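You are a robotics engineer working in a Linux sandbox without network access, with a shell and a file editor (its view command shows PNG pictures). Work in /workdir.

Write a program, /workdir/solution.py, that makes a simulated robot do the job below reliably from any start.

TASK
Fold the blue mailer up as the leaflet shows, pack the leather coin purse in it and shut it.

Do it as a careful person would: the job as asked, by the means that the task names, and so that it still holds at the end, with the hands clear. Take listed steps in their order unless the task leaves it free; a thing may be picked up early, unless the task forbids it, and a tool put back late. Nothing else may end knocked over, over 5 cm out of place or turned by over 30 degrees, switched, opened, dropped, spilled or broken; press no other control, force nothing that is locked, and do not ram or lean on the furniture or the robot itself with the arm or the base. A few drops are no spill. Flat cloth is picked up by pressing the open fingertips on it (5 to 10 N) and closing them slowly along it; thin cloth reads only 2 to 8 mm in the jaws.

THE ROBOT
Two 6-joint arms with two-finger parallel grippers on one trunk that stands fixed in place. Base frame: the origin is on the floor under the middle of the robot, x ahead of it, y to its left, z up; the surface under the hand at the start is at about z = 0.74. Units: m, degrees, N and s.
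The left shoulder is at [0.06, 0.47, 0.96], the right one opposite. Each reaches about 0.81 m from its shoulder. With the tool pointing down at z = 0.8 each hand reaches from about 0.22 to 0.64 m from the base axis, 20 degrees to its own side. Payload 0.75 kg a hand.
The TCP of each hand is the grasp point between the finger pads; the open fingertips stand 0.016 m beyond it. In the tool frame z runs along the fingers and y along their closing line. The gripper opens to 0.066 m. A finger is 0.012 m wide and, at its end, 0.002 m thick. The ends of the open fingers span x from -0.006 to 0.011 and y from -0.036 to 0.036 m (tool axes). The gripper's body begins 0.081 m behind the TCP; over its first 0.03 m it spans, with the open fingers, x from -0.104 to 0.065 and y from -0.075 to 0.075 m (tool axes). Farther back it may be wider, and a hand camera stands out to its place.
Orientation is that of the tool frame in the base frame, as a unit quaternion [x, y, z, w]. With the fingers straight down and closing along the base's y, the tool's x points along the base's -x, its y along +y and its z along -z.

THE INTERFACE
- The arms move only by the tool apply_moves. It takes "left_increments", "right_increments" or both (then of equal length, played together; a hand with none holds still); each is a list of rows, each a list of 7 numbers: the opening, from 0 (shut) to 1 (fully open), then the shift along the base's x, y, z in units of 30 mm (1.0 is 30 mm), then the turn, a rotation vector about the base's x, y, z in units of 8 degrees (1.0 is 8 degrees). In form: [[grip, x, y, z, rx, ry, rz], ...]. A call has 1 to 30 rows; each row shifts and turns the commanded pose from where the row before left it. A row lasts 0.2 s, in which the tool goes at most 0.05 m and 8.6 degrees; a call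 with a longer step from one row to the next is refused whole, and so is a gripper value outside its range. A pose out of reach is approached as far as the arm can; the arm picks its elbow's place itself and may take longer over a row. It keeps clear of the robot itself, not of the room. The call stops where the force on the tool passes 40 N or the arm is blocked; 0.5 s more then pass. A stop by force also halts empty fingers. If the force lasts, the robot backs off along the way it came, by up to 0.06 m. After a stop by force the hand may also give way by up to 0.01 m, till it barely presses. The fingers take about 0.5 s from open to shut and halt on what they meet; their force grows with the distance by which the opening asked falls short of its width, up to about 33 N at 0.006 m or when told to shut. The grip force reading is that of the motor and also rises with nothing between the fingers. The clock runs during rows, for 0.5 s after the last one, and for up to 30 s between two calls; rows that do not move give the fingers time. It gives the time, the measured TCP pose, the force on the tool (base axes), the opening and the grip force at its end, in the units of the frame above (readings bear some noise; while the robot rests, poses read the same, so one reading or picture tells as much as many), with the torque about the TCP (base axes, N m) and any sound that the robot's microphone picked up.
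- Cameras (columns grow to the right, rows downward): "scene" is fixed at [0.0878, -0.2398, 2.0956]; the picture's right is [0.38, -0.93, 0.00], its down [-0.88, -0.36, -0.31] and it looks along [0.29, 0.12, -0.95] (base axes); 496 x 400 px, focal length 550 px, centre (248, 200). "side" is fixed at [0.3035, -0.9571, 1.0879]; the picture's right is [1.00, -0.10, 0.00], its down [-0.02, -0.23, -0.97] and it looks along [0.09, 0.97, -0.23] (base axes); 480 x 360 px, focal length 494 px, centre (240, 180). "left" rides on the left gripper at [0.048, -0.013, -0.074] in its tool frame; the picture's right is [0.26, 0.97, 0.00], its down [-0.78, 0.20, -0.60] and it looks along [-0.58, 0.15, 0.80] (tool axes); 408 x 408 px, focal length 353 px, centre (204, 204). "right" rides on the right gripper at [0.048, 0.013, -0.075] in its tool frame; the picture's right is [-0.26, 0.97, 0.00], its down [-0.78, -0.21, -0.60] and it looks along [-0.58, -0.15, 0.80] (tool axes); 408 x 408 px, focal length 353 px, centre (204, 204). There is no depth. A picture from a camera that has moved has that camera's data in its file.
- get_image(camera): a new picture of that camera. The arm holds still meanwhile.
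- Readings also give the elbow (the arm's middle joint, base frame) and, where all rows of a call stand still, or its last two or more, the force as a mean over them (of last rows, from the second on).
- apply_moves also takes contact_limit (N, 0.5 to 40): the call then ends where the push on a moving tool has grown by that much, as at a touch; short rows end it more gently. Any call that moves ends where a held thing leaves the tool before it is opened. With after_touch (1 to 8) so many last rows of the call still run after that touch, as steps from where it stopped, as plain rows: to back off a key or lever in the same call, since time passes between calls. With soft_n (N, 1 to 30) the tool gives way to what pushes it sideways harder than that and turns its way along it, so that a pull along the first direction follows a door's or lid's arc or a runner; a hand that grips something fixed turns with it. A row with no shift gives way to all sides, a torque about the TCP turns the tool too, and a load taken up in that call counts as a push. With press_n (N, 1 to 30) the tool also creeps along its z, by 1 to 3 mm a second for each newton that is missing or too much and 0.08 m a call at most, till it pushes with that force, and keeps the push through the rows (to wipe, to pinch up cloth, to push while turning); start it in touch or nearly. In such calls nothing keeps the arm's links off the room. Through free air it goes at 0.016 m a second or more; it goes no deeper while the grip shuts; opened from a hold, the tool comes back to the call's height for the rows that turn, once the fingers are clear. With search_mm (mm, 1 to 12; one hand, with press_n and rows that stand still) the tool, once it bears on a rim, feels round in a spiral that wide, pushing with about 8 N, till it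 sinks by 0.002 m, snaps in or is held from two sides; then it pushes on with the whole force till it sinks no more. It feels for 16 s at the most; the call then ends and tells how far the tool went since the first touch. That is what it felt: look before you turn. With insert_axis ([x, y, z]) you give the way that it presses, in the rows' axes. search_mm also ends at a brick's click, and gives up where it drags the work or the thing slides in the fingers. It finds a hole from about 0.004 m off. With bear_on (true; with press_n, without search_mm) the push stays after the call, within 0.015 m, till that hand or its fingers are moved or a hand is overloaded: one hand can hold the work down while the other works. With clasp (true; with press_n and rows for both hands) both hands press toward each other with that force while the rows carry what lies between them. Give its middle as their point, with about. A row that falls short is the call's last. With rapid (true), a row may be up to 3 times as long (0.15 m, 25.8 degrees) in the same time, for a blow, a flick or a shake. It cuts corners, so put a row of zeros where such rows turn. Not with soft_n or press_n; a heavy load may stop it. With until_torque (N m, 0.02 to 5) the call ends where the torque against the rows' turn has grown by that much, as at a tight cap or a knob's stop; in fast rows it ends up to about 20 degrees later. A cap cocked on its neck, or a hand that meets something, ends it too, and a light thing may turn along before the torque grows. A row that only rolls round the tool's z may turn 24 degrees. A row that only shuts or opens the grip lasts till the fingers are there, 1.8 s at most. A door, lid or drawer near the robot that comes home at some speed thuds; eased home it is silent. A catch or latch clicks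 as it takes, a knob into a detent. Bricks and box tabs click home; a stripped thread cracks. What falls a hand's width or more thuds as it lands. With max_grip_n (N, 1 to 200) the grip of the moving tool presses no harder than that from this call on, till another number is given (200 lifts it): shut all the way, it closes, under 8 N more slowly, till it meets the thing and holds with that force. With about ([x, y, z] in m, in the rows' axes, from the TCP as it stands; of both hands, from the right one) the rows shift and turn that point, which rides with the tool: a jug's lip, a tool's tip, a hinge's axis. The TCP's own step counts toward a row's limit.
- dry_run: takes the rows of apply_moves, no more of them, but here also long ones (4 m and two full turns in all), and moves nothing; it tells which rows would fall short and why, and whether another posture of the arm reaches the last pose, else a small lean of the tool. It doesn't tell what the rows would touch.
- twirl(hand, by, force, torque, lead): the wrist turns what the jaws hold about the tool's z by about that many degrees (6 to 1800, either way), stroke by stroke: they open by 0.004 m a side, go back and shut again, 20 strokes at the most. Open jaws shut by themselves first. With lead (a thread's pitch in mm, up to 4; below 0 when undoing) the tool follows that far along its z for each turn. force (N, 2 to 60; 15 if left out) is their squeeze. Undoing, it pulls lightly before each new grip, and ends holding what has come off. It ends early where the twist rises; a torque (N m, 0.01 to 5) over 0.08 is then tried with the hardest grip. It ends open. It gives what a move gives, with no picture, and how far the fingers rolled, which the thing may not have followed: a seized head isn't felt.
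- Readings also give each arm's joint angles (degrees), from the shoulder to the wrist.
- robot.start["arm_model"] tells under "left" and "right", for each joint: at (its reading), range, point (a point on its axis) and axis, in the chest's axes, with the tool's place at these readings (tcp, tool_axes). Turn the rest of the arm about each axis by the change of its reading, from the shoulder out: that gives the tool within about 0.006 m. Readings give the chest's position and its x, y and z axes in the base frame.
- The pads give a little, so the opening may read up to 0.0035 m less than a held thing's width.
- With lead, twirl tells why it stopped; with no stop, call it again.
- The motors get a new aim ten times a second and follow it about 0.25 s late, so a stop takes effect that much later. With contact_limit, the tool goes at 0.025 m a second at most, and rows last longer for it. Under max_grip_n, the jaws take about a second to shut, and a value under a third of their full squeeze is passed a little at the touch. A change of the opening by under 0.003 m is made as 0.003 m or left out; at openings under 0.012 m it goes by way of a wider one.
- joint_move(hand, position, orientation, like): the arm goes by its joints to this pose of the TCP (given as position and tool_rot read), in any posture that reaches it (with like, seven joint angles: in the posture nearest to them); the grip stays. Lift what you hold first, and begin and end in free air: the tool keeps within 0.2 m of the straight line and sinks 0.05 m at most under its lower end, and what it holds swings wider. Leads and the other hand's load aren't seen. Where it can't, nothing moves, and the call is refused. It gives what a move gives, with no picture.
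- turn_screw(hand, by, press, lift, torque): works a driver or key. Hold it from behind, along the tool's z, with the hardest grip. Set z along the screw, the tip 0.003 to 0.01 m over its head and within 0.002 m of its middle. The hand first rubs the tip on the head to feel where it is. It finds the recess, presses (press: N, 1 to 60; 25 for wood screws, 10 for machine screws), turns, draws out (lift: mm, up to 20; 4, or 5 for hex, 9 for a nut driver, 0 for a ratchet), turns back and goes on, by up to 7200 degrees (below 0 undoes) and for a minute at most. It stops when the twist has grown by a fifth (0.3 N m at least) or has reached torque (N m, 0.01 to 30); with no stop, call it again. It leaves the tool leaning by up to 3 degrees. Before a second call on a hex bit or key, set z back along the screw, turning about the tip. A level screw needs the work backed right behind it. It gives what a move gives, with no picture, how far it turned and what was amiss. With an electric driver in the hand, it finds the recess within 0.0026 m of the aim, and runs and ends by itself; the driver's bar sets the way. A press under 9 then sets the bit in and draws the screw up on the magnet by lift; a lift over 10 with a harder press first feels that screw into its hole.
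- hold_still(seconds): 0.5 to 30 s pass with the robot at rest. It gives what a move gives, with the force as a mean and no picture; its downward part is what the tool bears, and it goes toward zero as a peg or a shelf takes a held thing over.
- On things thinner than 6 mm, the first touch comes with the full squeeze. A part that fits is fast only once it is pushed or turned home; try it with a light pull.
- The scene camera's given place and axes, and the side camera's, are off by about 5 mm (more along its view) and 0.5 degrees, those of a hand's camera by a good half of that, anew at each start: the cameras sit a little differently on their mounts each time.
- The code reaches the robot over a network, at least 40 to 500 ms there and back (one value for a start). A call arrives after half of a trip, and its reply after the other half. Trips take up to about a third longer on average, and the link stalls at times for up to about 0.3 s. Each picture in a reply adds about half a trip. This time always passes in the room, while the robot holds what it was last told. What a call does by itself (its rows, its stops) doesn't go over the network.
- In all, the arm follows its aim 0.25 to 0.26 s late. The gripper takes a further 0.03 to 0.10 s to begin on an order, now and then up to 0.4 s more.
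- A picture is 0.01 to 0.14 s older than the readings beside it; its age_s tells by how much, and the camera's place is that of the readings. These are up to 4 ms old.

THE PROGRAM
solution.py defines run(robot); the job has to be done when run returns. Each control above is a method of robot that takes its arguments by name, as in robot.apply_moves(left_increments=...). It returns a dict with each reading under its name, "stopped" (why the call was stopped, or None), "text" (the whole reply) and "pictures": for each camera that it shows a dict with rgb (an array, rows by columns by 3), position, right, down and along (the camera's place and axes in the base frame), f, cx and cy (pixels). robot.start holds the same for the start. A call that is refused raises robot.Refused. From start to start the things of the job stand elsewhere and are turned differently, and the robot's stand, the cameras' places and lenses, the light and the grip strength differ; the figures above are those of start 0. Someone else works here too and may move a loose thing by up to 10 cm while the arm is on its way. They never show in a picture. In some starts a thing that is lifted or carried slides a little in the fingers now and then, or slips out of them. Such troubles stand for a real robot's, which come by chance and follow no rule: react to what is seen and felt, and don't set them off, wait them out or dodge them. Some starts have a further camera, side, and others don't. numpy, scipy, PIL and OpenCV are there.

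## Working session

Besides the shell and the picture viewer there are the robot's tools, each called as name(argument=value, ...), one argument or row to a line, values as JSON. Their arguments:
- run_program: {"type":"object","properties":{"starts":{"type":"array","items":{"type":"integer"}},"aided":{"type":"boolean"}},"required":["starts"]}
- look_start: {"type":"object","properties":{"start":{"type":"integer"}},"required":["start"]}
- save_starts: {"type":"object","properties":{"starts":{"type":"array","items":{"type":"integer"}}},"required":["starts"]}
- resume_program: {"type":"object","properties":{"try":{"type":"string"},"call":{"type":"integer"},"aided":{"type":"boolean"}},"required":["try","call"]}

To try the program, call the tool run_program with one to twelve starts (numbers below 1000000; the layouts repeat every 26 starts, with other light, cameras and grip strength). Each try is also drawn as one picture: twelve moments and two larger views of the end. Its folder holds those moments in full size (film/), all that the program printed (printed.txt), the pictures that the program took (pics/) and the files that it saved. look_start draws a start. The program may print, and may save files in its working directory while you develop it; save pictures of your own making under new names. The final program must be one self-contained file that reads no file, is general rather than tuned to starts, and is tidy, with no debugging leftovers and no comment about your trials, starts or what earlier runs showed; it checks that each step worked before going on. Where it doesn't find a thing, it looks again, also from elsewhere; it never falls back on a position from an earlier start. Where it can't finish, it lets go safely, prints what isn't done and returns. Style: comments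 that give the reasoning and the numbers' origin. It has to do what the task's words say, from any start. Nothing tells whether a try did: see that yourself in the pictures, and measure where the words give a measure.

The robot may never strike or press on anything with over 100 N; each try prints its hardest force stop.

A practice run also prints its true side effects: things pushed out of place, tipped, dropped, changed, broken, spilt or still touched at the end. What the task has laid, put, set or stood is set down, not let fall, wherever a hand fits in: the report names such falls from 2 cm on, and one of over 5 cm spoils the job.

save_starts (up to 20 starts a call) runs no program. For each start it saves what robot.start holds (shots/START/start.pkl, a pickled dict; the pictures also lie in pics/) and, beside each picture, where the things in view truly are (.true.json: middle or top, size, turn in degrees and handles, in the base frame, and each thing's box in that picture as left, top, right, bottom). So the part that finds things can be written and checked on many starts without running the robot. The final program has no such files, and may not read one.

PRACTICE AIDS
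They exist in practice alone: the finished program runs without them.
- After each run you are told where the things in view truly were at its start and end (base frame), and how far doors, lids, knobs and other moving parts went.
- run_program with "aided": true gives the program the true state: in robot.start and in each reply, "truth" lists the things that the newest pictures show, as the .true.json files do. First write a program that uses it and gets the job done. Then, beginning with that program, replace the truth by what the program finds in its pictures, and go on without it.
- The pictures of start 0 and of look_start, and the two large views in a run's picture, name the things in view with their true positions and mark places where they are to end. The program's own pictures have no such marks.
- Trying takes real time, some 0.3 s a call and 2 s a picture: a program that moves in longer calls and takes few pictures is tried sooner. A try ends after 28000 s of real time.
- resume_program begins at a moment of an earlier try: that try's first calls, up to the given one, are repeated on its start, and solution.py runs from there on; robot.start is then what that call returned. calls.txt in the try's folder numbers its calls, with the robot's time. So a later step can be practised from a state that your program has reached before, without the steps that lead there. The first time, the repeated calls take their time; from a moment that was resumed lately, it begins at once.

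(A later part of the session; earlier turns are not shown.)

```bash
cd /workdir && cat src/a_arm.py src/b_model.py
```

```text
import re
from copy import copy
from functools import lru_cache, partial
from itertools import product

import numpy as np
import cv2
from scipy.optimize import least_squares
from scipy.spatial import ConvexHull
from scipy.spatial.transform import Rotation

# Lengths are in mm throughout; only the calls to the robot use metres.
HANDS = ("left", "right")
SIDE = {"left": -1, "right": 1}       # the end of the mailer that each hand is nearer to
TABLE = 740.0
PLATE = (188.0, 960.0)                # the robot keeps its hands out of x and z below these
UP = np.array([0.0, 0.0, 1.0])
TIP = np.array([5.0, 0.0, 16.0])      # middle of the shut fingertips, tool frame
CAMERA = {"left": np.array([48.0, -13, -74]), "right": np.array([48.0, 13, -75])}      # tool frame
CAMERA_AXIS = {"left": np.array([-0.58, 0.15, 0.8]), "right": np.array([-0.58, -0.15, 0.8])}
OPEN = 66.0
STIFFNESS = np.array([150.0, 280.0, 280.0, 25.0, 80.0, 25.0])   # of the joints, N m / rad
SAG = np.array([0, 0.19, 0.15, 0.7, 0.5, 0])                     # degrees per N m of gravity
FRICTION = np.array([0.18, 0.43, 0.45, 0.14, 0.26, 0.2])         # degrees by which a turning joint trails
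FRICTION_PER_LOAD = np.array([0, 0.12, 0, 0, 0, 0])
JOINTS = [0, 1, 3, 4, 5, 6]           # the third of the seven readings is a dummy


class Failed(Exception):
    """A step did not go as planned."""


def unit(v):
    v = np.asarray(v, float)
    return v / np.linalg.norm(v)


def turn(rotvec):
    return cv2.Rodrigues(np.asarray(rotvec, float))[0]


def rotvec(matrix):
    return Rotation.from_matrix(matrix).as_rotvec()


def axes(z, x_hint):
    """Tool orientation with the fingers along z and the camera's side towards x_hint."""
    z = unit(z)
    x = unit(np.asarray(x_hint, float) - z * (z @ x_hint))
    return np.column_stack([x, np.cross(z, x), z])


def sind(a):
    return np.sin(np.radians(a))


def cosd(a):
    return np.cos(np.radians(a))


class Arm:
    def __init__(self, start, name):
        self.name = name
        model = start["arm_model"][name]
        chest = np.array([0.0, 0.0, start["chest position"][2]]) * 1000
        self.q_model = np.radians(model["at"])[JOINTS]
        self.points = np.array(model["point"])[JOINTS] * 1000 + chest
        self.axes = np.array([unit(model["axis"][j]) for j in JOINTS])
        self.limits = np.radians(model["range"])[JOINTS]
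        self.tool = Rotation.from_matrix(np.array(model["tool_axes"]).T).as_matrix()
        self.tip = np.array(model["tcp"]) * 1000 + chest + self.tool @ TIP
        self.offset = np.zeros(6)     # true joint angles minus the read ones
        self.mount = np.zeros(6)      # how the camera sits off its given place: mm and degrees
        self.read(start)
        self.forget_command()
        self.gap = OPEN

    def forward(self, q, jacobian=False):
        R, t = np.eye(3), np.zeros(3)
        points, directions = np.zeros((6, 3)), np.zeros((6, 3))
        for j in range(6):
            points[j], directions[j] = R @ self.points[j] + t, R @ self.axes[j]
            R = R @ turn(self.axes[j] * (q[j] - self.q_model[j]))
            t = points[j] - R @ self.points[j]
        p, R = R @ self.tip + t, R @ self.tool
        if jacobian:
            self.joints = points
            return p, R, np.vstack([np.cross(directions, p - points).T, directions.T])
        return p, R

    def inverse(self, p, R, q):
        scale = np.array([1, 1, 1, 200, 200, 200.0])
        q = q.copy()
        for _ in range(60):
            p1, R1, J = self.forward(q, True)
            error = np.r_[p - p1, rotvec(R @ R1.T)] * scale
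            if np.abs(error).max() < 0.01:
                break
            J = J * scale[:, None]
            step = np.linalg.solve(J.T @ J + 4 * np.eye(6), J.T @ error)
            q += step * min(1, 0.3 / np.abs(step).max())
        return q

    def solve(self, p, R):
        """True joint angles for a pose, with the wrist bent the way that keeps it off its limits."""
        bearing = np.arctan2(p[1] - self.points[0][1], p[0] - self.points[0][0])
        q = self.q_model.copy()
        q[0] += np.sign(self.axes[0][2]) * (bearing - np.arctan2(*(self.tip - self.points[0])[1::-1]))
        p0, R0 = self.forward(q)
        for t in (0.33, 0.67, 1):
            q = self.inverse(p0 + t * (p - p0), turn(t * rotvec(R @ R0.T)) @ R0, q)
        if q[4] < 0:
            q = q * (1, 1, 1, 1, -1, 1) + (0, 0, 0, np.pi, 0, np.pi)
        q[3:] = (q[3:] + np.pi) % (2 * np.pi) - np.pi
        return q

    def reaches(self, p, R, bend=18):
        """Whether a pose can be held with the elbow and the wrist both bent and no joint at its limit."""
        q = self.solve(p, R)
        tip = self.forward(q, True)[0]
        inside = ((q > self.limits[:, 0] + 0.05) & (q < self.limits[:, 1] - 0.05)).all()
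        return inside and np.linalg.norm(tip - p) < 1 and q[4] > np.radians(bend) and np.linalg.norm(self.joints[4] - self.joints[1]) < 585

    def placed(self, q, p):
        """The joint angles that bring the fingertips to p with the wrist joints left as they are."""
        q = q.copy()
        for _ in range(12):
            tip, _, J = self.forward(q, True)
            if np.abs(p - tip).max() < 0.05:
                break
            step = np.linalg.solve(J[:3, :3].T @ J[:3, :3] + 100 * np.eye(3), J[:3, :3].T @ (p - tip))
            q[:3] += step * min(1, 0.3 / np.abs(step).max())
        return q

    def route(self, q0, q1):
        """Poses on a straight line between two postures. The wrist joints turn evenly, so that the wrist
        neither stretches out on the way nor meets its limits."""
        p0, p1 = self.forward(q0)[0], self.forward(q1)[0]
        n = int(max(1, np.ceil(np.linalg.norm(p1 - p0) / 25), np.ceil(np.degrees(np.abs(q1 - q0).max()) / 7)))
        return [self.forward(self.placed(q0 + (q1 - q0) * t, p0 + (p1 - p0) * t)) for t in np.arange(1, n + 1) / n]

    def read(self, reply):
        R = Rotation.from_quat(reply[self.name + "_tool_rot"]).as_matrix()
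        p = np.array(reply[self.name + "_position"]) * 1000 + R @ TIP
        self.q = self.inverse(p, R, np.radians(reply[self.name + "_joint angles"])[JOINTS])
        self.force = np.array(reply[self.name + "_wrist_force"])
        self.width = reply[self.name + "_width"] * 1000

    def forget_command(self):
        self.way, self.push = np.zeros(6), np.zeros(3)
        self.guess_command()

    def guess_command(self):
        """A row that falls short leaves the command where the arm got to."""
        self.aim, self.anchor, self.exact = self.q.copy(), self.q.copy(), False
        self.command = self.forward(self.aim + self.lead())

    def pose(self):
        return self.forward(self.q + self.offset)

    def goal(self):
        return self.forward(self.aim + self.offset)

    def lead(self):
        """How far the command has to lead the joints: their sag under gravity, friction and push."""
        p, R, J = self.forward(self.aim, True)
        shoulder, elbow, wrist = self.joints[[1, 2, 4]]
        load = np.zeros(6)
        for centre, kg, n in (((shoulder + elbow) / 2, 0.8, 2), ((elbow + wrist) / 2, 0.75, 3), (wrist + 90 * R[:, 2], 0.75, 6)):
            load[:n] += (np.cross(centre - self.joints, -9.81e-3 * kg * UP) * J[3:].T).sum(1)[:n]
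        drag = FRICTION + FRICTION_PER_LOAD * np.abs(load)
        return np.radians(self.way * drag - SAG * load) + J[:3].T @ self.push / 1000 / STIFFNESS

    def row(self, p, R, gap, push):
        """The row that brings the true fingertips to (p, R), pushing there with this force."""
        self.push = push
        self.aim = self.inverse(p, R, self.aim + self.offset) - self.offset
        # Play of 0.05 degrees keeps the lead from flipping on a joint that barely moves.
        play = np.radians(0.05)
        moved = np.abs(self.aim - self.anchor) > play
        self.way[moved] = np.sign(self.aim - self.anchor)[moved]
        self.anchor = np.clip(self.anchor, self.aim - play, self.aim + play)
        p1, R1 = self.forward(self.aim + self.lead())
        p0, R0 = self.command
        shift, spin = (p1 - R1 @ TIP) - (p0 - R0 @ TIP), np.degrees(rotvec(R1 @ R0.T))
        scale = min(1, 49 / (np.linalg.norm(shift) + 1e-9), 8.5 / (np.linalg.norm(spin) + 1e-9))
        # The robot counts in 0.1 mm and 0.01 degrees; rounding here keeps both sums alike.
        shift, spin = np.round(shift * scale, 1), np.round(spin * scale, 2)
        R1 = turn(np.radians(spin)) @ R0
        self.command = (p0 - R0 @ TIP + shift + R1 @ TIP, R1)
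        self.gap = gap
        return [float(v) for v in (gap / OPEN, *shift / 30, *spin / 8)]


def glide(start, end, step=20.0, degrees=7.5):
    """Evenly spaced (tip, orientation, gap, push) from start, exclusive, to end."""
    (p0, R0, _, f0), (p1, R1, gap, f1) = start, end
    spin = rotvec(R1 @ R0.T)
    n = int(max(1, np.ceil(np.linalg.norm(p1 - p0) / step), np.ceil(np.degrees(np.linalg.norm(spin)) / degrees)))
    return [(p0 + (p1 - p0) * k / n, turn(spin * k / n) @ R0, gap, f0 + (f1 - f0) * k / n) for k in range(1, n + 1)]


class Rig:
    def __init__(self, robot):
        self.robot = robot
        self.arm = {h: Arm(robot.start, h) for h in HANDS}
        self.reply = robot.start
        self.clicks = 0

    def path(self, hand, stops, step):
        arm = self.arm[hand]
        last, rows = (*arm.goal(), arm.gap, arm.push), []
        for stop in stops:
            stop = tuple(stop) + (None,) * (4 - len(stop))
            stop = (np.asarray(stop[0], float),) + tuple(b if a is None else a for a, b in zip(stop[1:], last[1:]))
            rows += glide(last, stop, step)
            last = stop
        return rows

    def move(self, step=20.0, wait=0, grip=None, carrying=False, **stops):
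        """Take the hands through their lists of (tip[, orientation[, gap[, push]]])."""
        paths = {h: self.path(h, s, step) for h, s in stops.items()}
        n = max(map(len, paths.values())) + wait
        done = 0
        while done < n:
            batch = range(done, min(n, done + 30))
            args = {h + "_increments": [self.arm[h].row(*path[min(k, len(path) - 1)]) for k in batch] for h, path in paths.items()}
            if grip:
                args["max_grip_n"] = grip
            self.reply = self.robot.apply_moves(**args)
            for arm in self.arm.values():
                arm.read(self.reply)
            done = batch.stop
            self.clicks += "click" in self.reply["text"]
            stopped = self.reply["stopped"]
            if stopped:
                # A stop resets the command of both arms, so one that was holding has to press anew.
                for h, arm in self.arm.items():
                    paths.setdefault(h, [(*arm.goal(), arm.gap, arm.push)])
                    arm.forget_command()
                if carrying or "left the tool" not in stopped:
                    raise Failed("the move was " + stopped)
                # A flap that folds away between the jaws counts as a slip, too: go on from that row.
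                row = re.search(r"row (\d+)", stopped)
                done = min(n - 1, batch.start + int(row[1])) if row else batch.start
            for h in paths:
                if h + " hand out of reach" in self.reply["text"]:
                    self.arm[h].guess_command()
                    raise Failed(f"the {h} hand could not reach")

    def jump(self, hand, p, R):
        """A move by the joints; it also tells exactly which pose the robot is commanded to."""
        arm = self.arm[hand]
        aim = arm.inverse(p, R, arm.q + arm.offset) - arm.offset
        p1, R1 = arm.forward(aim)
        position, quaternion = np.round((p1 - R1 @ TIP) / 1000, 4), Rotation.from_matrix(R1).as_quat()
        self.reply = self.robot.joint_move(hand=hand, position=position.tolist(), orientation=quaternion.tolist())
        arm.read(self.reply)
        arm.forget_command()
        arm.command, arm.exact = (position * 1000 + R1 @ TIP, R1), True

    def picture(self, camera):
        return self.robot.get_image(camera=camera)["pictures"][camera]


# ---------------------------------------------------------------- the mailer
# Coordinates on the flat blank: u runs to the right along the base, v from its middle towards the
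# lid. The outlines were measured in the hand cameras' pictures; the card is 2 mm thick.
def mirrored(half):
    return half + [(-u, v) for u, v in half[::-1] if u]


def make_panels():
    """name: (parent, a point of the crease, direction away from the crease, outline)."""
    panels = {
        "base": (None, (0, 0), (0, 0), mirrored([(87, -51.2), (87, 51.2)])),
        "front": ("base", (0, -51.2), (0, -1), mirrored([(0, -88), (7.4, -91.2), (10.5, -98.6), (84.2, -98.6), (84.2, -51.2)])),
        "back": ("base", (0, 51.2), (0, 1), mirrored([(84.2, 51.2), (84.2, 98.6)])),
        "lid": ("back", (0, 98.6), (0, 1), mirrored([(77.1, 98.6), (77.1, 198.4)])),
        "tuck": ("lid", (0, 198.4), (0, 1), mirrored([(72, 198.4), (72, 219), (70.3, 227), (66, 234), (59, 238.7), (51, 240.3)])),
    }
    ear = [(84.2, 54.2), (126, 54.2), (130, 58), (130, 81), (105, 95.4), (84.2, 96.7)]
    wing = [(77.1, 101.3), (88, 106), (96, 113.3), (106.4, 127.8), (114.8, 143.5), (114.8, 180), (77.1, 192.5)]
    for hand, s in SIDE.items():
        for name, parent, u0, outline in (
                ("front ear", "front", 84.2, [(u, -v) for u, v in ear]),
                ("back ear", "back", 84.2, ear),
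                ("wing", "lid", 77.1, wing),
                ("outer", "base", 87, [(87, -52.2), (134.6, -52.2), (134.6, 52.2), (87, 52.2)]),
                ("top", hand + " outer", 134.6, [(134.6, -48.7), (140.2, -48.7), (140.2, 48.7), (134.6, 48.7)]),
                ("inner", hand + " top", 140.2, [(140.2, -48.4), (185.5, -45.5), (185.5, 45.5), (140.2, 48.4)])):
            panels[hand + " " + name] = (parent, (s * u0, 0), (s, 0), [(s * u, v) for u, v in outline])
    return panels


PANELS = make_panels()


def rim(panel, spacing):
    """Points along a panel's outline, in flat coordinates."""
    corners = np.array([(u, v, 0.0) for u, v in PANELS[panel][3]])
    return np.vstack([np.linspace(a, b, int(np.linalg.norm(b - a) / spacing) + 1, endpoint=False)
                      for a, b in zip(corners, np.roll(corners, -1, 0))])


def sheet(panel):
    """Points all over a panel, in flat coordinates."""
    outline = np.array(PANELS[panel][3], np.float32)
    (u0, v0), (u1, v1) = outline.min(0), outline.max(0)
    inside = [(u, v, 0.0) for u in np.arange(u0 + 4, u1, 9) for v in np.arange(v0 + 4, v1, 9)
              if cv2.pointPolygonTest(outline, (float(u), float(v)), False) > 0]
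    return np.vstack([rim(panel, 5)] + inside)


SHEETS = {panel: sheet(panel) for panel in PANELS}


class Mailer:
    """Where the mailer lies and how far each crease is folded (degrees, 0 is flat)."""

    def __init__(self, x, y, yaw):
        self.x, self.y, self.yaw = x, y, yaw
        self.fold = dict.fromkeys(list(PANELS)[1:], 0.0)
        self.firm = frozenset()     # creases that a locked side wall holds square

    def copy(self):
        twin = Mailer(self.x, self.y, self.yaw)
        twin.fold, twin.firm = dict(self.fold), self.firm
        return twin

    def frame(self, panel="base", folds=None, parent_frame=None):
        """(R, t) that take a panel's flat coordinates, height from its mid-plane, into the room."""
        parent, crease, away, _ = PANELS[panel]
        if parent is None:
            return turn(UP * np.radians(self.yaw)), np.array([self.x, self.y, TABLE + 1])
        R, t = parent_frame or self.frame(parent, folds)
        angle = (folds or {}).get(panel, self.fold[panel])
        hinge, crease = turn(np.radians(angle) * np.array([away[1], -away[0], 0.0])), np.array([*crease, 0.0])
        return R @ hinge, t + R @ (crease - hinge @ crease)

    def frames(self):
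        frames = {}
        for panel, (parent, *_) in PANELS.items():
            frames[panel] = self.frame(panel, None, frames.get(parent))
        return frames

    def at(self, u, v, height, panel="base", folds=None):
        R, t = self.frame(panel, folds)
        return t + R @ (u, v, height)

    def polygons(self):
        return [np.array(PANELS[panel][3]) @ R[:, :2].T + t for panel, (R, t) in self.frames().items()]

    def cloud(self):
        return np.vstack([SHEETS[panel] @ R.T + t for panel, (R, t) in self.frames().items()])


# ---------------------------------------------------------------- the hand's shape
def block(*spans):
    return np.array(np.meshgrid(*spans), float).reshape(3, -1).T


@lru_cache(None)
def hand_parts(gap):
    """(corners, face equations) of convex pieces that cover the hand, from its fingertips in tool axes."""
    finger = np.array([(0, 0, 16), (10, 0, 16), (0, 2, 16), (10, 2, 16), (-28, 5, -50), (20, 4, -29), (-28, 33, -50),
                       (20, 23, -29), (-25, 5, -70), (20, 5, -70), (-25, 42, -70), (20, 42, -70)]) + (0, gap / 2, 0)
    parts = [finger, finger * (1, -1, 1),
             block((-30, 25), (-75, 75), (-111, -70)),      # the fingers' rail
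             block((-104, -25), (-23, 23), (-135, -81)),    # a bracket on the far side
             block((25, 65), (-28, 28), (-111, -66)),       # the camera
             block((-45, 45), (-35, 35), (-200, -111))]     # motor and wrist
    return [(part - TIP, ConvexHull(part - TIP).equations) for part in parts]


def hand_cloud(p, R, gap):
    points = [(part[:, None] * t + part * (1 - t)).reshape(-1, 3) for part, _ in hand_parts(round(gap)) for t in (0.2, 0.5)]
    return np.unique(np.vstack(points).round(), axis=0) @ R.T + p


def clearance(cloud, p, R, gap):
    """How far the hand is from the cloud, the table and the robot's own base plate."""
    parts = hand_parts(round(gap))
    local = (cloud - p) @ R
    local = local[(np.abs(local - (-25, 0, -95)) < (125, 110, 135)).all(1)]
    room = [(local @ faces[:, :3].T + faces[:, 3]).max(1).min(initial=25.0) - 1 for _, faces in parts]
    corners = np.vstack([part for part, _ in parts]) @ R.T + p
    return min(*room, corners[:, 2].min() - TABLE, np.maximum(corners[:, 0] - PLATE[0], corners[:, 2] - PLATE[1]).min())
```

```bash
cd /workdir && cat src/d_moves.py src/dev.py src/dev2.py
```

```text
# ---------------------------------------------------------------- getting about and looking
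OTHER = {"left": "right", "right": "left"}


def leaning(yaw, hand, lean, towards=0.0, roll=0.0):
    """The hand leans from upright towards its own side (0) or the robot (90). Unrolled, its camera is
    on the low side; rolled by 90 it faces the robot and the fingers close along the lean."""
    s = SIDE[hand]
    d = np.array([s * cosd(towards), -sind(towards), 0])
    R = axes(-sind(lean) * d - cosd(lean) * UP, cosd(lean) * d - sind(lean) * UP)
    return turn(UP * np.radians(yaw)) @ R @ turn(UP * np.radians(s * roll))


class Bench:
    """What is known of the table, and how to get about over it."""

    def __init__(self, robot):
        self.rig = Rig(robot)
        self.arm = self.rig.arm
        self.m = None                      # the mailer
        self.loose = set()                 # its creases that were worked since the last look
        self.purse = None                  # x, y and yaw, as last seen
        self.leaflet = np.zeros((0, 3))    # points along its foot
        self.holder = None                 # the hand that holds the mailer down
        self.scene_correction = np.eye(4)

    def at(self, hand, u, v, z):
        """A point by the mailer: u towards this hand's side, z above the table."""
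        return self.m.at(SIDE[hand] * u, v, z - 1)

    def tilt(self, hand, lean, towards=0.0, roll=0.0):
        return leaning(self.m.yaw, hand, lean, towards, roll)

    def obstacles(self, hand):
        other = self.arm[OTHER[hand]]
        # The leaflet leans back by about 35 degrees; it is taken to stand steeper than that.
        clouds = [hand_cloud(*other.goal(), other.gap)] + [self.leaflet[::2] + (0.55 * z, 0, z) for z in range(0, 300, 12)]
        if self.m:
            clouds.append(self.m.cloud())
        if self.purse is not None:
            clouds.append(block(range(-52, 53, 8), range(-24, 25, 8), [24]) @ turn(UP * np.radians(self.purse[2])).T + (*self.purse[:2], TABLE))
        return np.vstack(clouds)

    def plan(self, hand, p, R, gap):
        """The shortest of some ways to a pose on which the hand keeps clear of everything."""
        arm, cloud = self.arm[hand], self.obstacles(hand)
        q0, q1 = arm.aim + arm.offset, arm.solve(p, R)
        p0, R0 = arm.goal()
        outward = np.array([0, -SIDE[hand], 0])
        def escapes(q, tip, R):
            shifts = (-50 * R[:, 2], 60 * UP, -100 * R[:, 2], 130 * UP, 90 * outward + 40 * UP, 150 * outward + 80 * UP)
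            return [(0, q)] + [(np.linalg.norm(d), arm.placed(q, tip + d)) for d in shifts]
        def leg(a, b, width):
            poses = arm.route(a, b) if a is not b else []
            return [(*pose, width) for pose in poses]
        def room(stops, at_end):
            """Near its ends a way may be as tight as those ends are."""
            return min((clearance(cloud, *stop) - min(10, *(c + 0.15 * np.linalg.norm(stop[0] - tip) - 1 for tip, c in at_end))
                        for stop in stops), default=0)
        at_end = [(p0, clearance(cloud, p0, R0, arm.gap)), (p, clearance(cloud, p, R, gap))]
        outs = [(cost, q, leg(q0, q, arm.gap)) for cost, q in escapes(q0, p0, R0)]
        ins = [(cost, q, leg(q, q1, gap)) for cost, q in escapes(q1, p, R)]
        outs, ins = ([way for way in ways if room(way[2], at_end) >= 0] for ways in (outs, ins))
        best = (-np.inf, None)
        for out, into in sorted(((a, b) for a in outs for b in ins), key=lambda pair: pair[0][0] + pair[1][0]):
            middle = leg(out[1], into[1], gap)
            best = max(best, (room(middle, at_end), out[2] + middle + into[2]), key=lambda way: way[0])
            if best[0] >= 0:
                break
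        if best[0] < -6:
            raise Failed(f"no free way for the {hand} hand")
        return best[1]

    def go(self, **goals):
        self.rig.move(step=40, **{hand: self.plan(hand, *goal[:3]) for hand, goal in goals.items()})

    def rise(self, hand, *by):
        """Stop pushing and move off by these steps: outward, towards the lid and up."""
        arm = self.arm[hand]
        arm.push = np.zeros(3)
        p = arm.goal()[0]
        self.rig.move(**{hand: [(p + self.m.frame()[0] @ (SIDE[hand] * u, v, z),) for u, v, z in by]})
        if hand == self.holder:
            self.holder = None

    def overlook(self, hand, x, y):
        """A pose out of the way, from which the hand's camera sees this spot from the side and above."""
        return np.array([np.clip(x, 300, 450), y - SIDE[hand] * 250, TABLE + 150]), leaning(-90, hand, 8), OPEN

    def settle(self, goals):
        goals = {h: goal for h, goal in goals.items() if np.linalg.norm(goal[0] - self.arm[h].goal()[0]) > 25 or self.arm[h].gap < OPEN}
        if goals:
            self.go(**goals)
        for hand, arm in self.arm.items():
            if hand != self.holder and not arm.exact:
                self.rig.jump(hand, *arm.goal())

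    def aside(self):
        self.settle({h: (np.array([330.0, -SIDE[h] * 420, TABLE + 220]), leaning(-90, h, 8), OPEN) for h in HANDS})

    def view(self, camera):
        arm = self.arm.get(camera)
        return View(self.rig.picture(camera), hand_correction(arm, arm.q, arm.offset, arm.mount) if arm else self.scene_correction)

    def look(self):
        """Withdraw the free hands and see how the mailer stands. Returns how far it has moved."""
        free = [h for h in HANDS if h != self.holder]
        x, y, _ = (self.m.at(0, -51, 0) + self.m.at(0, 198, 0, "lid")) / 2
        self.settle({h: self.overlook(h, x - 20, y) for h in free})
        return self.update([self.view(camera) for camera in ("scene", *free)])

    def update(self, views):
        before = self.m.at(0, 0, 0)
        self.m, edges = track(self.m, views, sorted(self.loose))
        if edges < 40:
            raise Failed("the mailer is not seen where it was")
        self.loose = set()
        return np.linalg.norm(self.m.at(0, 0, 0) - before)

    def find_blank(self):
        """Find the flat blank in the scene camera's picture or, failing that, in a hand's."""
        self.aside()
        for camera in ("scene", "scene", *HANDS):
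            if camera in HANDS:
                self.settle({camera: self.overlook(camera, 380, 0)})
            view = self.view(camera)
            if camera == "scene":
                self.leaflet = leaflet_foot(view)
            *pose, share = locate(view, view.card, mailer_shape(Mailer(0, 0, 0)), np.array([380.0, 0]), 330, np.arange(-270, 90, 5), 5)
            if share > 0.45:
                blank = Mailer(*pose)
                fit(blank, [view], {}, (0.01, 0.001), (5, 3, 2))
                return blank, view
        raise Failed("the mailer was not found")

    def viewpoints(self, hand, count):
        """Poses that show the blank from postures as unlike each other as can be."""
        arm, cloud, poses, postures = self.arm[hand], self.obstacles(hand), [], []
        for lean, towards, roll, distance in product((0, 18, 36, 52), (-30, 10, 50), range(-90, 91, 45), (260, 330)):
            R = leaning(-90, hand, lean, towards, roll)
            axis = R @ CAMERA_AXIS[hand]
            p = self.m.at(0, 45, 0) - distance * axis - R @ (CAMERA[hand] - TIP)
            if axis[2] < -0.5 and p[2] > TABLE + 75 and arm.reaches(p, R, 25) and clearance(cloud, p, R, OPEN) > 23:
                poses.append((p, R, OPEN))
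                postures.append(arm.solve(p, R) * (2, 2, 2, 1, 1.5, 0.7))
        apart = np.linalg.norm(np.array(postures)[:, None] - postures, axis=2)
        chosen = [int(apart.sum(1).argmax())]
        while len(chosen) < min(count, len(poses)):
            chosen.append(int(apart[chosen].min(0).argmax()))
        tour = [chosen.pop(0)]
        while chosen:
            tour.append(chosen.pop(int(apart[tour[-1], chosen].argmin())))
        return [poses[k] for k in tour]

    def survey(self):
        """Find the blank and use it as a gauge: the hands are read up to 20 mm from where they are, and
        the folds need about 2 mm."""
        for hand, arm in self.arm.items():
            self.rig.jump(hand, *arm.pose())
        self.m, _ = self.find_blank()
        for attempt in range(3):
            before, sightings = self.m, []
            for hand, arm in self.arm.items():
                for pose in self.viewpoints(hand, 10):
                    self.go(**{hand: pose})
                    view = self.view(hand)
                    information = register(self.m, view)
                    if information is not None:
                        sightings.append((hand, arm.q.copy(), view, information))
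                self.aside()
            self.m, view = self.find_blank()
            moved = np.linalg.norm(self.m.at(0, 150, 0) - before.at(0, 150, 0)) + np.linalg.norm(self.m.at(0, 0, 0) - before.at(0, 0, 0))
            if moved < 5 and all(sum(h == hand for h, *_ in sightings) >= 5 for hand in HANDS):
                break
        else:
            raise Failed("the arms could not be gauged on the blank")
        motion, misfit = adjust(self.arm, sightings, before.at(0, 0, 0))
        self.note("gauged %d %s" % (len(sightings), misfit.round(1)))
        x, y, *_ = motion @ (*before.at(0, 0, 0), 1)
        self.m = Mailer(x, y, before.yaw + np.degrees(rotvec(motion[:3, :3])[2]))
        view = self.view("scene")
        view.place = motion @ view.place
        fit(self.m.copy(), [view], {}, (8, 0.5), (4, 3, 2, 2), (1e-3,) * 3)
        self.scene_correction = view.place @ np.linalg.inv(view.given)
        self.leaflet = leaflet_foot(view)

    def spot_purse(self, camera, near, reach):
        view = self.view(camera)
        x, y, yaw, _ = locate(view, view.orange, purse_shape, np.array(near[:2]), reach, np.arange(-180, 0, 6), 3)
        *pose, share = locate(view, view.orange, purse_shape, np.array([x, y]), 10, yaw + np.arange(-6, 7, 1.5), 1)
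        self.note("purse %s %s %.2f" % (camera, np.round(pose), share))
        return np.array(pose) if share > 0.3 else None

    def find_purse(self):
        """Look where the purse was or the scene camera shows it, then all over the table."""
        hints = [self.purse, self.spot_purse("scene", (460, -130), 330)]
        for x, y in [hint[:2] for hint in hints[::-1] if hint is not None] + [(450, -150), (450, -330), (330, -250), (450, 30)]:
            self.settle({"right": self.overlook("right", x, y)})
            found = self.spot_purse("right", (x, y), 170)
            if found is not None:
                self.purse = found
                return found
        raise Failed("the purse was not found")

    def back_off(self):
        """After a mishap: let go and draw the hands back the way their fingers point."""
        self.holder = None
        for hand, arm in self.arm.items():
            arm.forget_command()
            p, R = arm.goal()
            if p[2] > TABLE + 120 and clearance(self.obstacles(hand), p, R, arm.gap) > 23:
                continue
            gap = min(OPEN, max(arm.gap, arm.width + 12))
            for stops in ([(p + 2 * UP, R, gap)] * 3, [(p - 70 * R[:, 2] + 5 * UP,)]):
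                try:
                    self.rig.move(step=10, **{hand: stops})
                except (Failed, self.rig.robot.Refused):
                    arm.forget_command()


# ---------------- development only
import pickle, os, sys
np.set_printoptions(suppress=True, linewidth=200, precision=1)
RESUME = None
def short(n):
    n = n.replace('blue mailer ', '').replace('lid wing', 'wing').replace('wall top', 'top').replace(' wall', '').replace(' flap', '')
    return {'blue mailer': 'base', 'leather coin purse': 'purse'}.get(n, n)
def load_log(name):
    L = []
    with open(f'/workdir/runs/{name}/log.pkl', 'rb') as f:
        while True:
            try: L.append(pickle.load(f))
            except EOFError: return L
def key(r): return str(r["left_joint angles"] + r["right_joint angles"] if "left_joint angles" in r else [np.round(p["position"], 4).tolist() for p in r["pictures"].values()])
class Spy:
    def __init__(s, robot):
        s.robot = robot; s.start = robot.start; s.Refused = robot.Refused; s.n = 0; s.ex = None; s.truth = {}; s.fresh = []
        s.out = open('out.txt', 'w'); s.f = open('log.pkl', 'wb'); s.state = None; s.last = robot.start
        if robot.start.get('time_s', 9) > 1:      # resumed: find the saved state of that moment
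            import glob
            for name in sorted(glob.glob('/workdir/runs/*/state*.key'))[::-1]:
                if open(name).read() == key(robot.start): break
            else: name = f'/workdir/runs/{RESUME[0]}/state{RESUME[1]}.key'
            s.state = pickle.load(open(name[:-3] + 'pkl', 'rb')); s.n = int(re.search(r'state(\d+)', name)[1]); s.say('resumed', name)
            s.start = s.state['start']; s.truth = s.state['truth']
        pickle.dump(s.start, s.f); s.see(robot.start)
    def see(s, r):
        for t in r.get('truth', []): s.truth[short(t['name'])] = t
        if 'truth' in r: s.fresh = [short(t['name']) for t in r['truth']]
    def __getattr__(s, name):
        def f(**kw):
            try: r = getattr(s.robot, name)(**kw)
            except s.robot.Refused as e: r = dict(refused=str(e))
            s.n += 1
            if 'rig' in s.__dict__: r['arms'] = {h: (a.aim.copy(), a.way.copy(), a.push.copy(), a.lead()) for h, a in s.rig.arm.items()}
            pickle.dump((s.n, name, kw, r), s.f); s.f.flush()
            if 'refused' in r: s.say('REFUSED', name, r['refused'][:200]); raise s.robot.Refused(r['refused'])
            s.see(r); s.last = r
            if name != 'get_image':
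                ex = [l for l in r['text'].split('\n') if l and not l.startswith(('left_', 'right_', 'time_s', 'chest', 'stops so far', 'every row')) and 'joints allow a turn' not in l]
                if ex and ex != s.ex: s.say('TEXT', str(ex)[:200])
                s.ex = ex
            return r
        return f
    def say(s, *a): print(s.n, *a, file=s.out, flush=True)
    def angles(s):
        ab = lambda n: ''.join(w[0] for w in n.split()).upper() if ' ' in n else n
        return ' '.join(f"{ab(n)}={t['now']:.0f}{'' if n in s.fresh else '?'}" for n, t in sorted(s.truth.items()) if 'now' in t and s.changed(n, t['now']))
    def changed(s, n, a):
        shown = s.__dict__.setdefault('shown', {})
        if abs(shown.get(n, 0) - a) >= 1.5: shown[n] = a; return True
    def mailer(s, old=None):
        b = s.truth['base']; m = Mailer(b['centre'][0] * 1000, b['centre'][1] * 1000, b['yaw'])
        if old and 'base' not in s.fresh: m.x, m.y, m.yaw = old.x, old.y, old.yaw
        for n in m.fold:
            if n in s.truth: m.fold[n] = s.truth[n]['now']
        N = [n for n in m.fold if n in s.fresh]
        def chain(n): return [] if n == 'base' else chain(PANELS[n][0]) + [n]
        H = sorted({a for n in N for a in chain(n) if a not in s.fresh})
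        x0 = np.array([m.x, m.y, m.yaw] + [m.fold[n] for n in H], float)
        def res(x):
            m.x, m.y, m.yaw = x[:3]; m.fold.update(zip(H, x[3:])); r = list(0.03 * (x - x0))
            for n in N:
                u, v = PANELS[n][1]; v = v or {'front ear': -74.9, 'back ear': 74.9, 'wing': 148.5}.get(n.split(' ', 1)[-1], 0)
                r += list(m.at(u, v, 0, n) - np.array(s.truth[n]['pivot']) * 1000)
                if 'inner' in n: r += list(m.at(np.sign(u) * 163, 0, 0, n) - np.array(s.truth[n]['centre']) * 1000)
            return np.array(r)
        if len(N) >= 4 and not b.get('tilt', 0) > 3:
            x = x0.copy()
            for _ in range(6):
                r = res(x); x = x - np.linalg.lstsq(np.array([(res(x + e * .01) - r) / .01 for e in np.eye(len(x))]).T, r, rcond=None)[0]
            res(x)
            for n in H:
                if n in s.truth: s.truth[n] = dict(s.truth[n], now=m.fold[n])
        return m
RESCUE = True
class X(Job):
    """job with logging; the truth only checks (and, with RESCUE, repairs) what the pictures gave"""
    def __init__(s, robot):
        s.sp = Spy(robot); Job.__init__(s, s.sp); s.sp.rig = s.rig; s.tm = None; s.aided = 'truth' in robot.start; s.lf = open('looks.pkl', 'wb'); s.k = 0
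        if s.sp.state:
            st = s.sp.state
            for h in HANDS: s.arm[h].__dict__.update(st['arm'][h])
            s.__dict__.update(st['job']); s.m = Mailer(0, 0, 0); s.m.__dict__.update(st['m']); s.rig.clicks = st['clicks']
    def true(s):
        s.raw = s.sp.mailer(s.__dict__.get('raw')); t = s.raw.copy()
        if 'gauge' not in s.__dict__: s.gauge = (s.m.yaw - t.yaw, np.array([t.x, t.y, 0]), np.array([s.m.x, s.m.y, 0])); s.sp.say('gauge', s.gauge[0], s.gauge[2] - s.gauge[1])
        t.x, t.y, _ = turn(UP * np.radians(s.gauge[0])) @ (np.array([t.x, t.y, 0]) - s.gauge[1]) + s.gauge[2]; t.yaw += s.gauge[0]
        return t
    def view(s, c):
        v = Job.view(s, c); v.cam = c; v.n = s.sp.n; v.place0 = v.place.copy(); return v
    def update(s, views):
        import time
        before, loose, t = s.m.copy(), sorted(s.loose), time.process_time()
        if s.aided: s.tm = s.true()
        pickle.dump(dict(views=[(v.cam, v.n, v.place0) for v in views], before=before.__dict__, loose=loose, truth=s.tm and s.tm.__dict__, fresh=s.sp.fresh, holder=s.holder), s.lf); s.lf.flush()
        d = Job.update(s, views); m, tm = s.m, s.tm
        ab = lambda n: ''.join(w[0] for w in n.split()).upper() if ' ' in n else n
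        if not s.aided:
            s.sp.say('look %.0f %.0f %.1f' % (m.x, m.y, m.yaw), ' '.join(f'{ab(n)}={a:.0f}' for n, a in m.fold.items() if abs(a) > 2.5)); return d
        e = np.array([m.x - tm.x, m.y - tm.y, m.yaw - tm.yaw]); bad = {n: m.fold[n] - tm.fold[n] for n in m.fold if abs(m.fold[n] - tm.fold[n]) > 3 and n not in m.firm and n.split()[-1] not in ('top', 'inner')}
        s.sp.say('look', e, ' '.join(f'{ab(n)}{a:+.0f}' for n, a in bad.items()), '|', s.sp.angles(), '%.1fs' % (time.process_time() - t))
        if RESCUE and (np.hypot(*e[:2]) > 8 or max(map(abs, bad.values()), default=0) > 8):
            s.sp.say('RESCUE'); m.fold.update({n: tm.fold[n] for n in bad})
            if np.hypot(*e[:2]) > 8: m.x, m.y, m.yaw = tm.x, tm.y, tm.yaw
        return d
    def save(s):
        job = {k: v for k, v in s.__dict__.items() if k in ('loose', 'purse', 'leaflet', 'holder', 'scene_correction', 'places', 'clicked', 'k', 'gauge')}
        pickle.dump(dict(start=s.sp.start, truth=s.sp.truth, arm={h: s.arm[h].__dict__ for h in HANDS}, m=s.m.__dict__, job=job, clicks=s.rig.clicks), open(f'state{s.sp.n}.pkl', 'wb'))
        open(f'state{s.sp.n}.key', 'w').write(key(s.sp.last))
    def note(s, tag, h=None):
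        txt = ''
        if h:
            a = s.arm[h]; B = s.m.frame()[0]
            txt = f"{h[0]} at {B.T @ (a.pose()[0] - s.m.at(0, 0, -1))} err {B.T @ (a.pose()[0] - a.goal()[0])} F {np.round(B.T @ a.force)} w{a.width:.1f}"
        if s.aided and h and 'gauge' in s.__dict__:
            m = s.true(); txt += ' ' + s.sp.angles() + ' | %.0f %.0f %.1f ' % (m.x, m.y, m.yaw) + str(s.sp.truth['base'].get('tilt') or '')
        s.sp.say(tag, txt)

UNTIL = 99; FROM = None
def run(robot):
    j = X(robot)
    try:
        if not j.sp.state:
            j.prepare()
            j.sp.say('places', np.round(j.places).ravel(), *[np.r_[np.degrees(a.offset), a.mount[:3]] for a in j.arm.values()])
            j.look()
        steps = j.steps()
        if FROM is not None and j.sp.state: j.k = FROM
        while j.k < min(UNTIL, len(steps)):
            j.save(); j.sp.say('=====', j.k, steps[j.k][0], 't=%.0f' % j.rig.reply.get('time_s', 0))
            j.achieve(*steps[j.k]); j.k += 1
        j.save(); j.sp.say('===== END', 't=%.0f' % j.rig.reply.get('time_s', 0))
    except (Failed, robot.Refused) as e:
        j.sp.say('FAILED', e); j.rig.picture('scene')
    except Exception:
        import traceback; j.sp.say(traceback.format_exc())
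```

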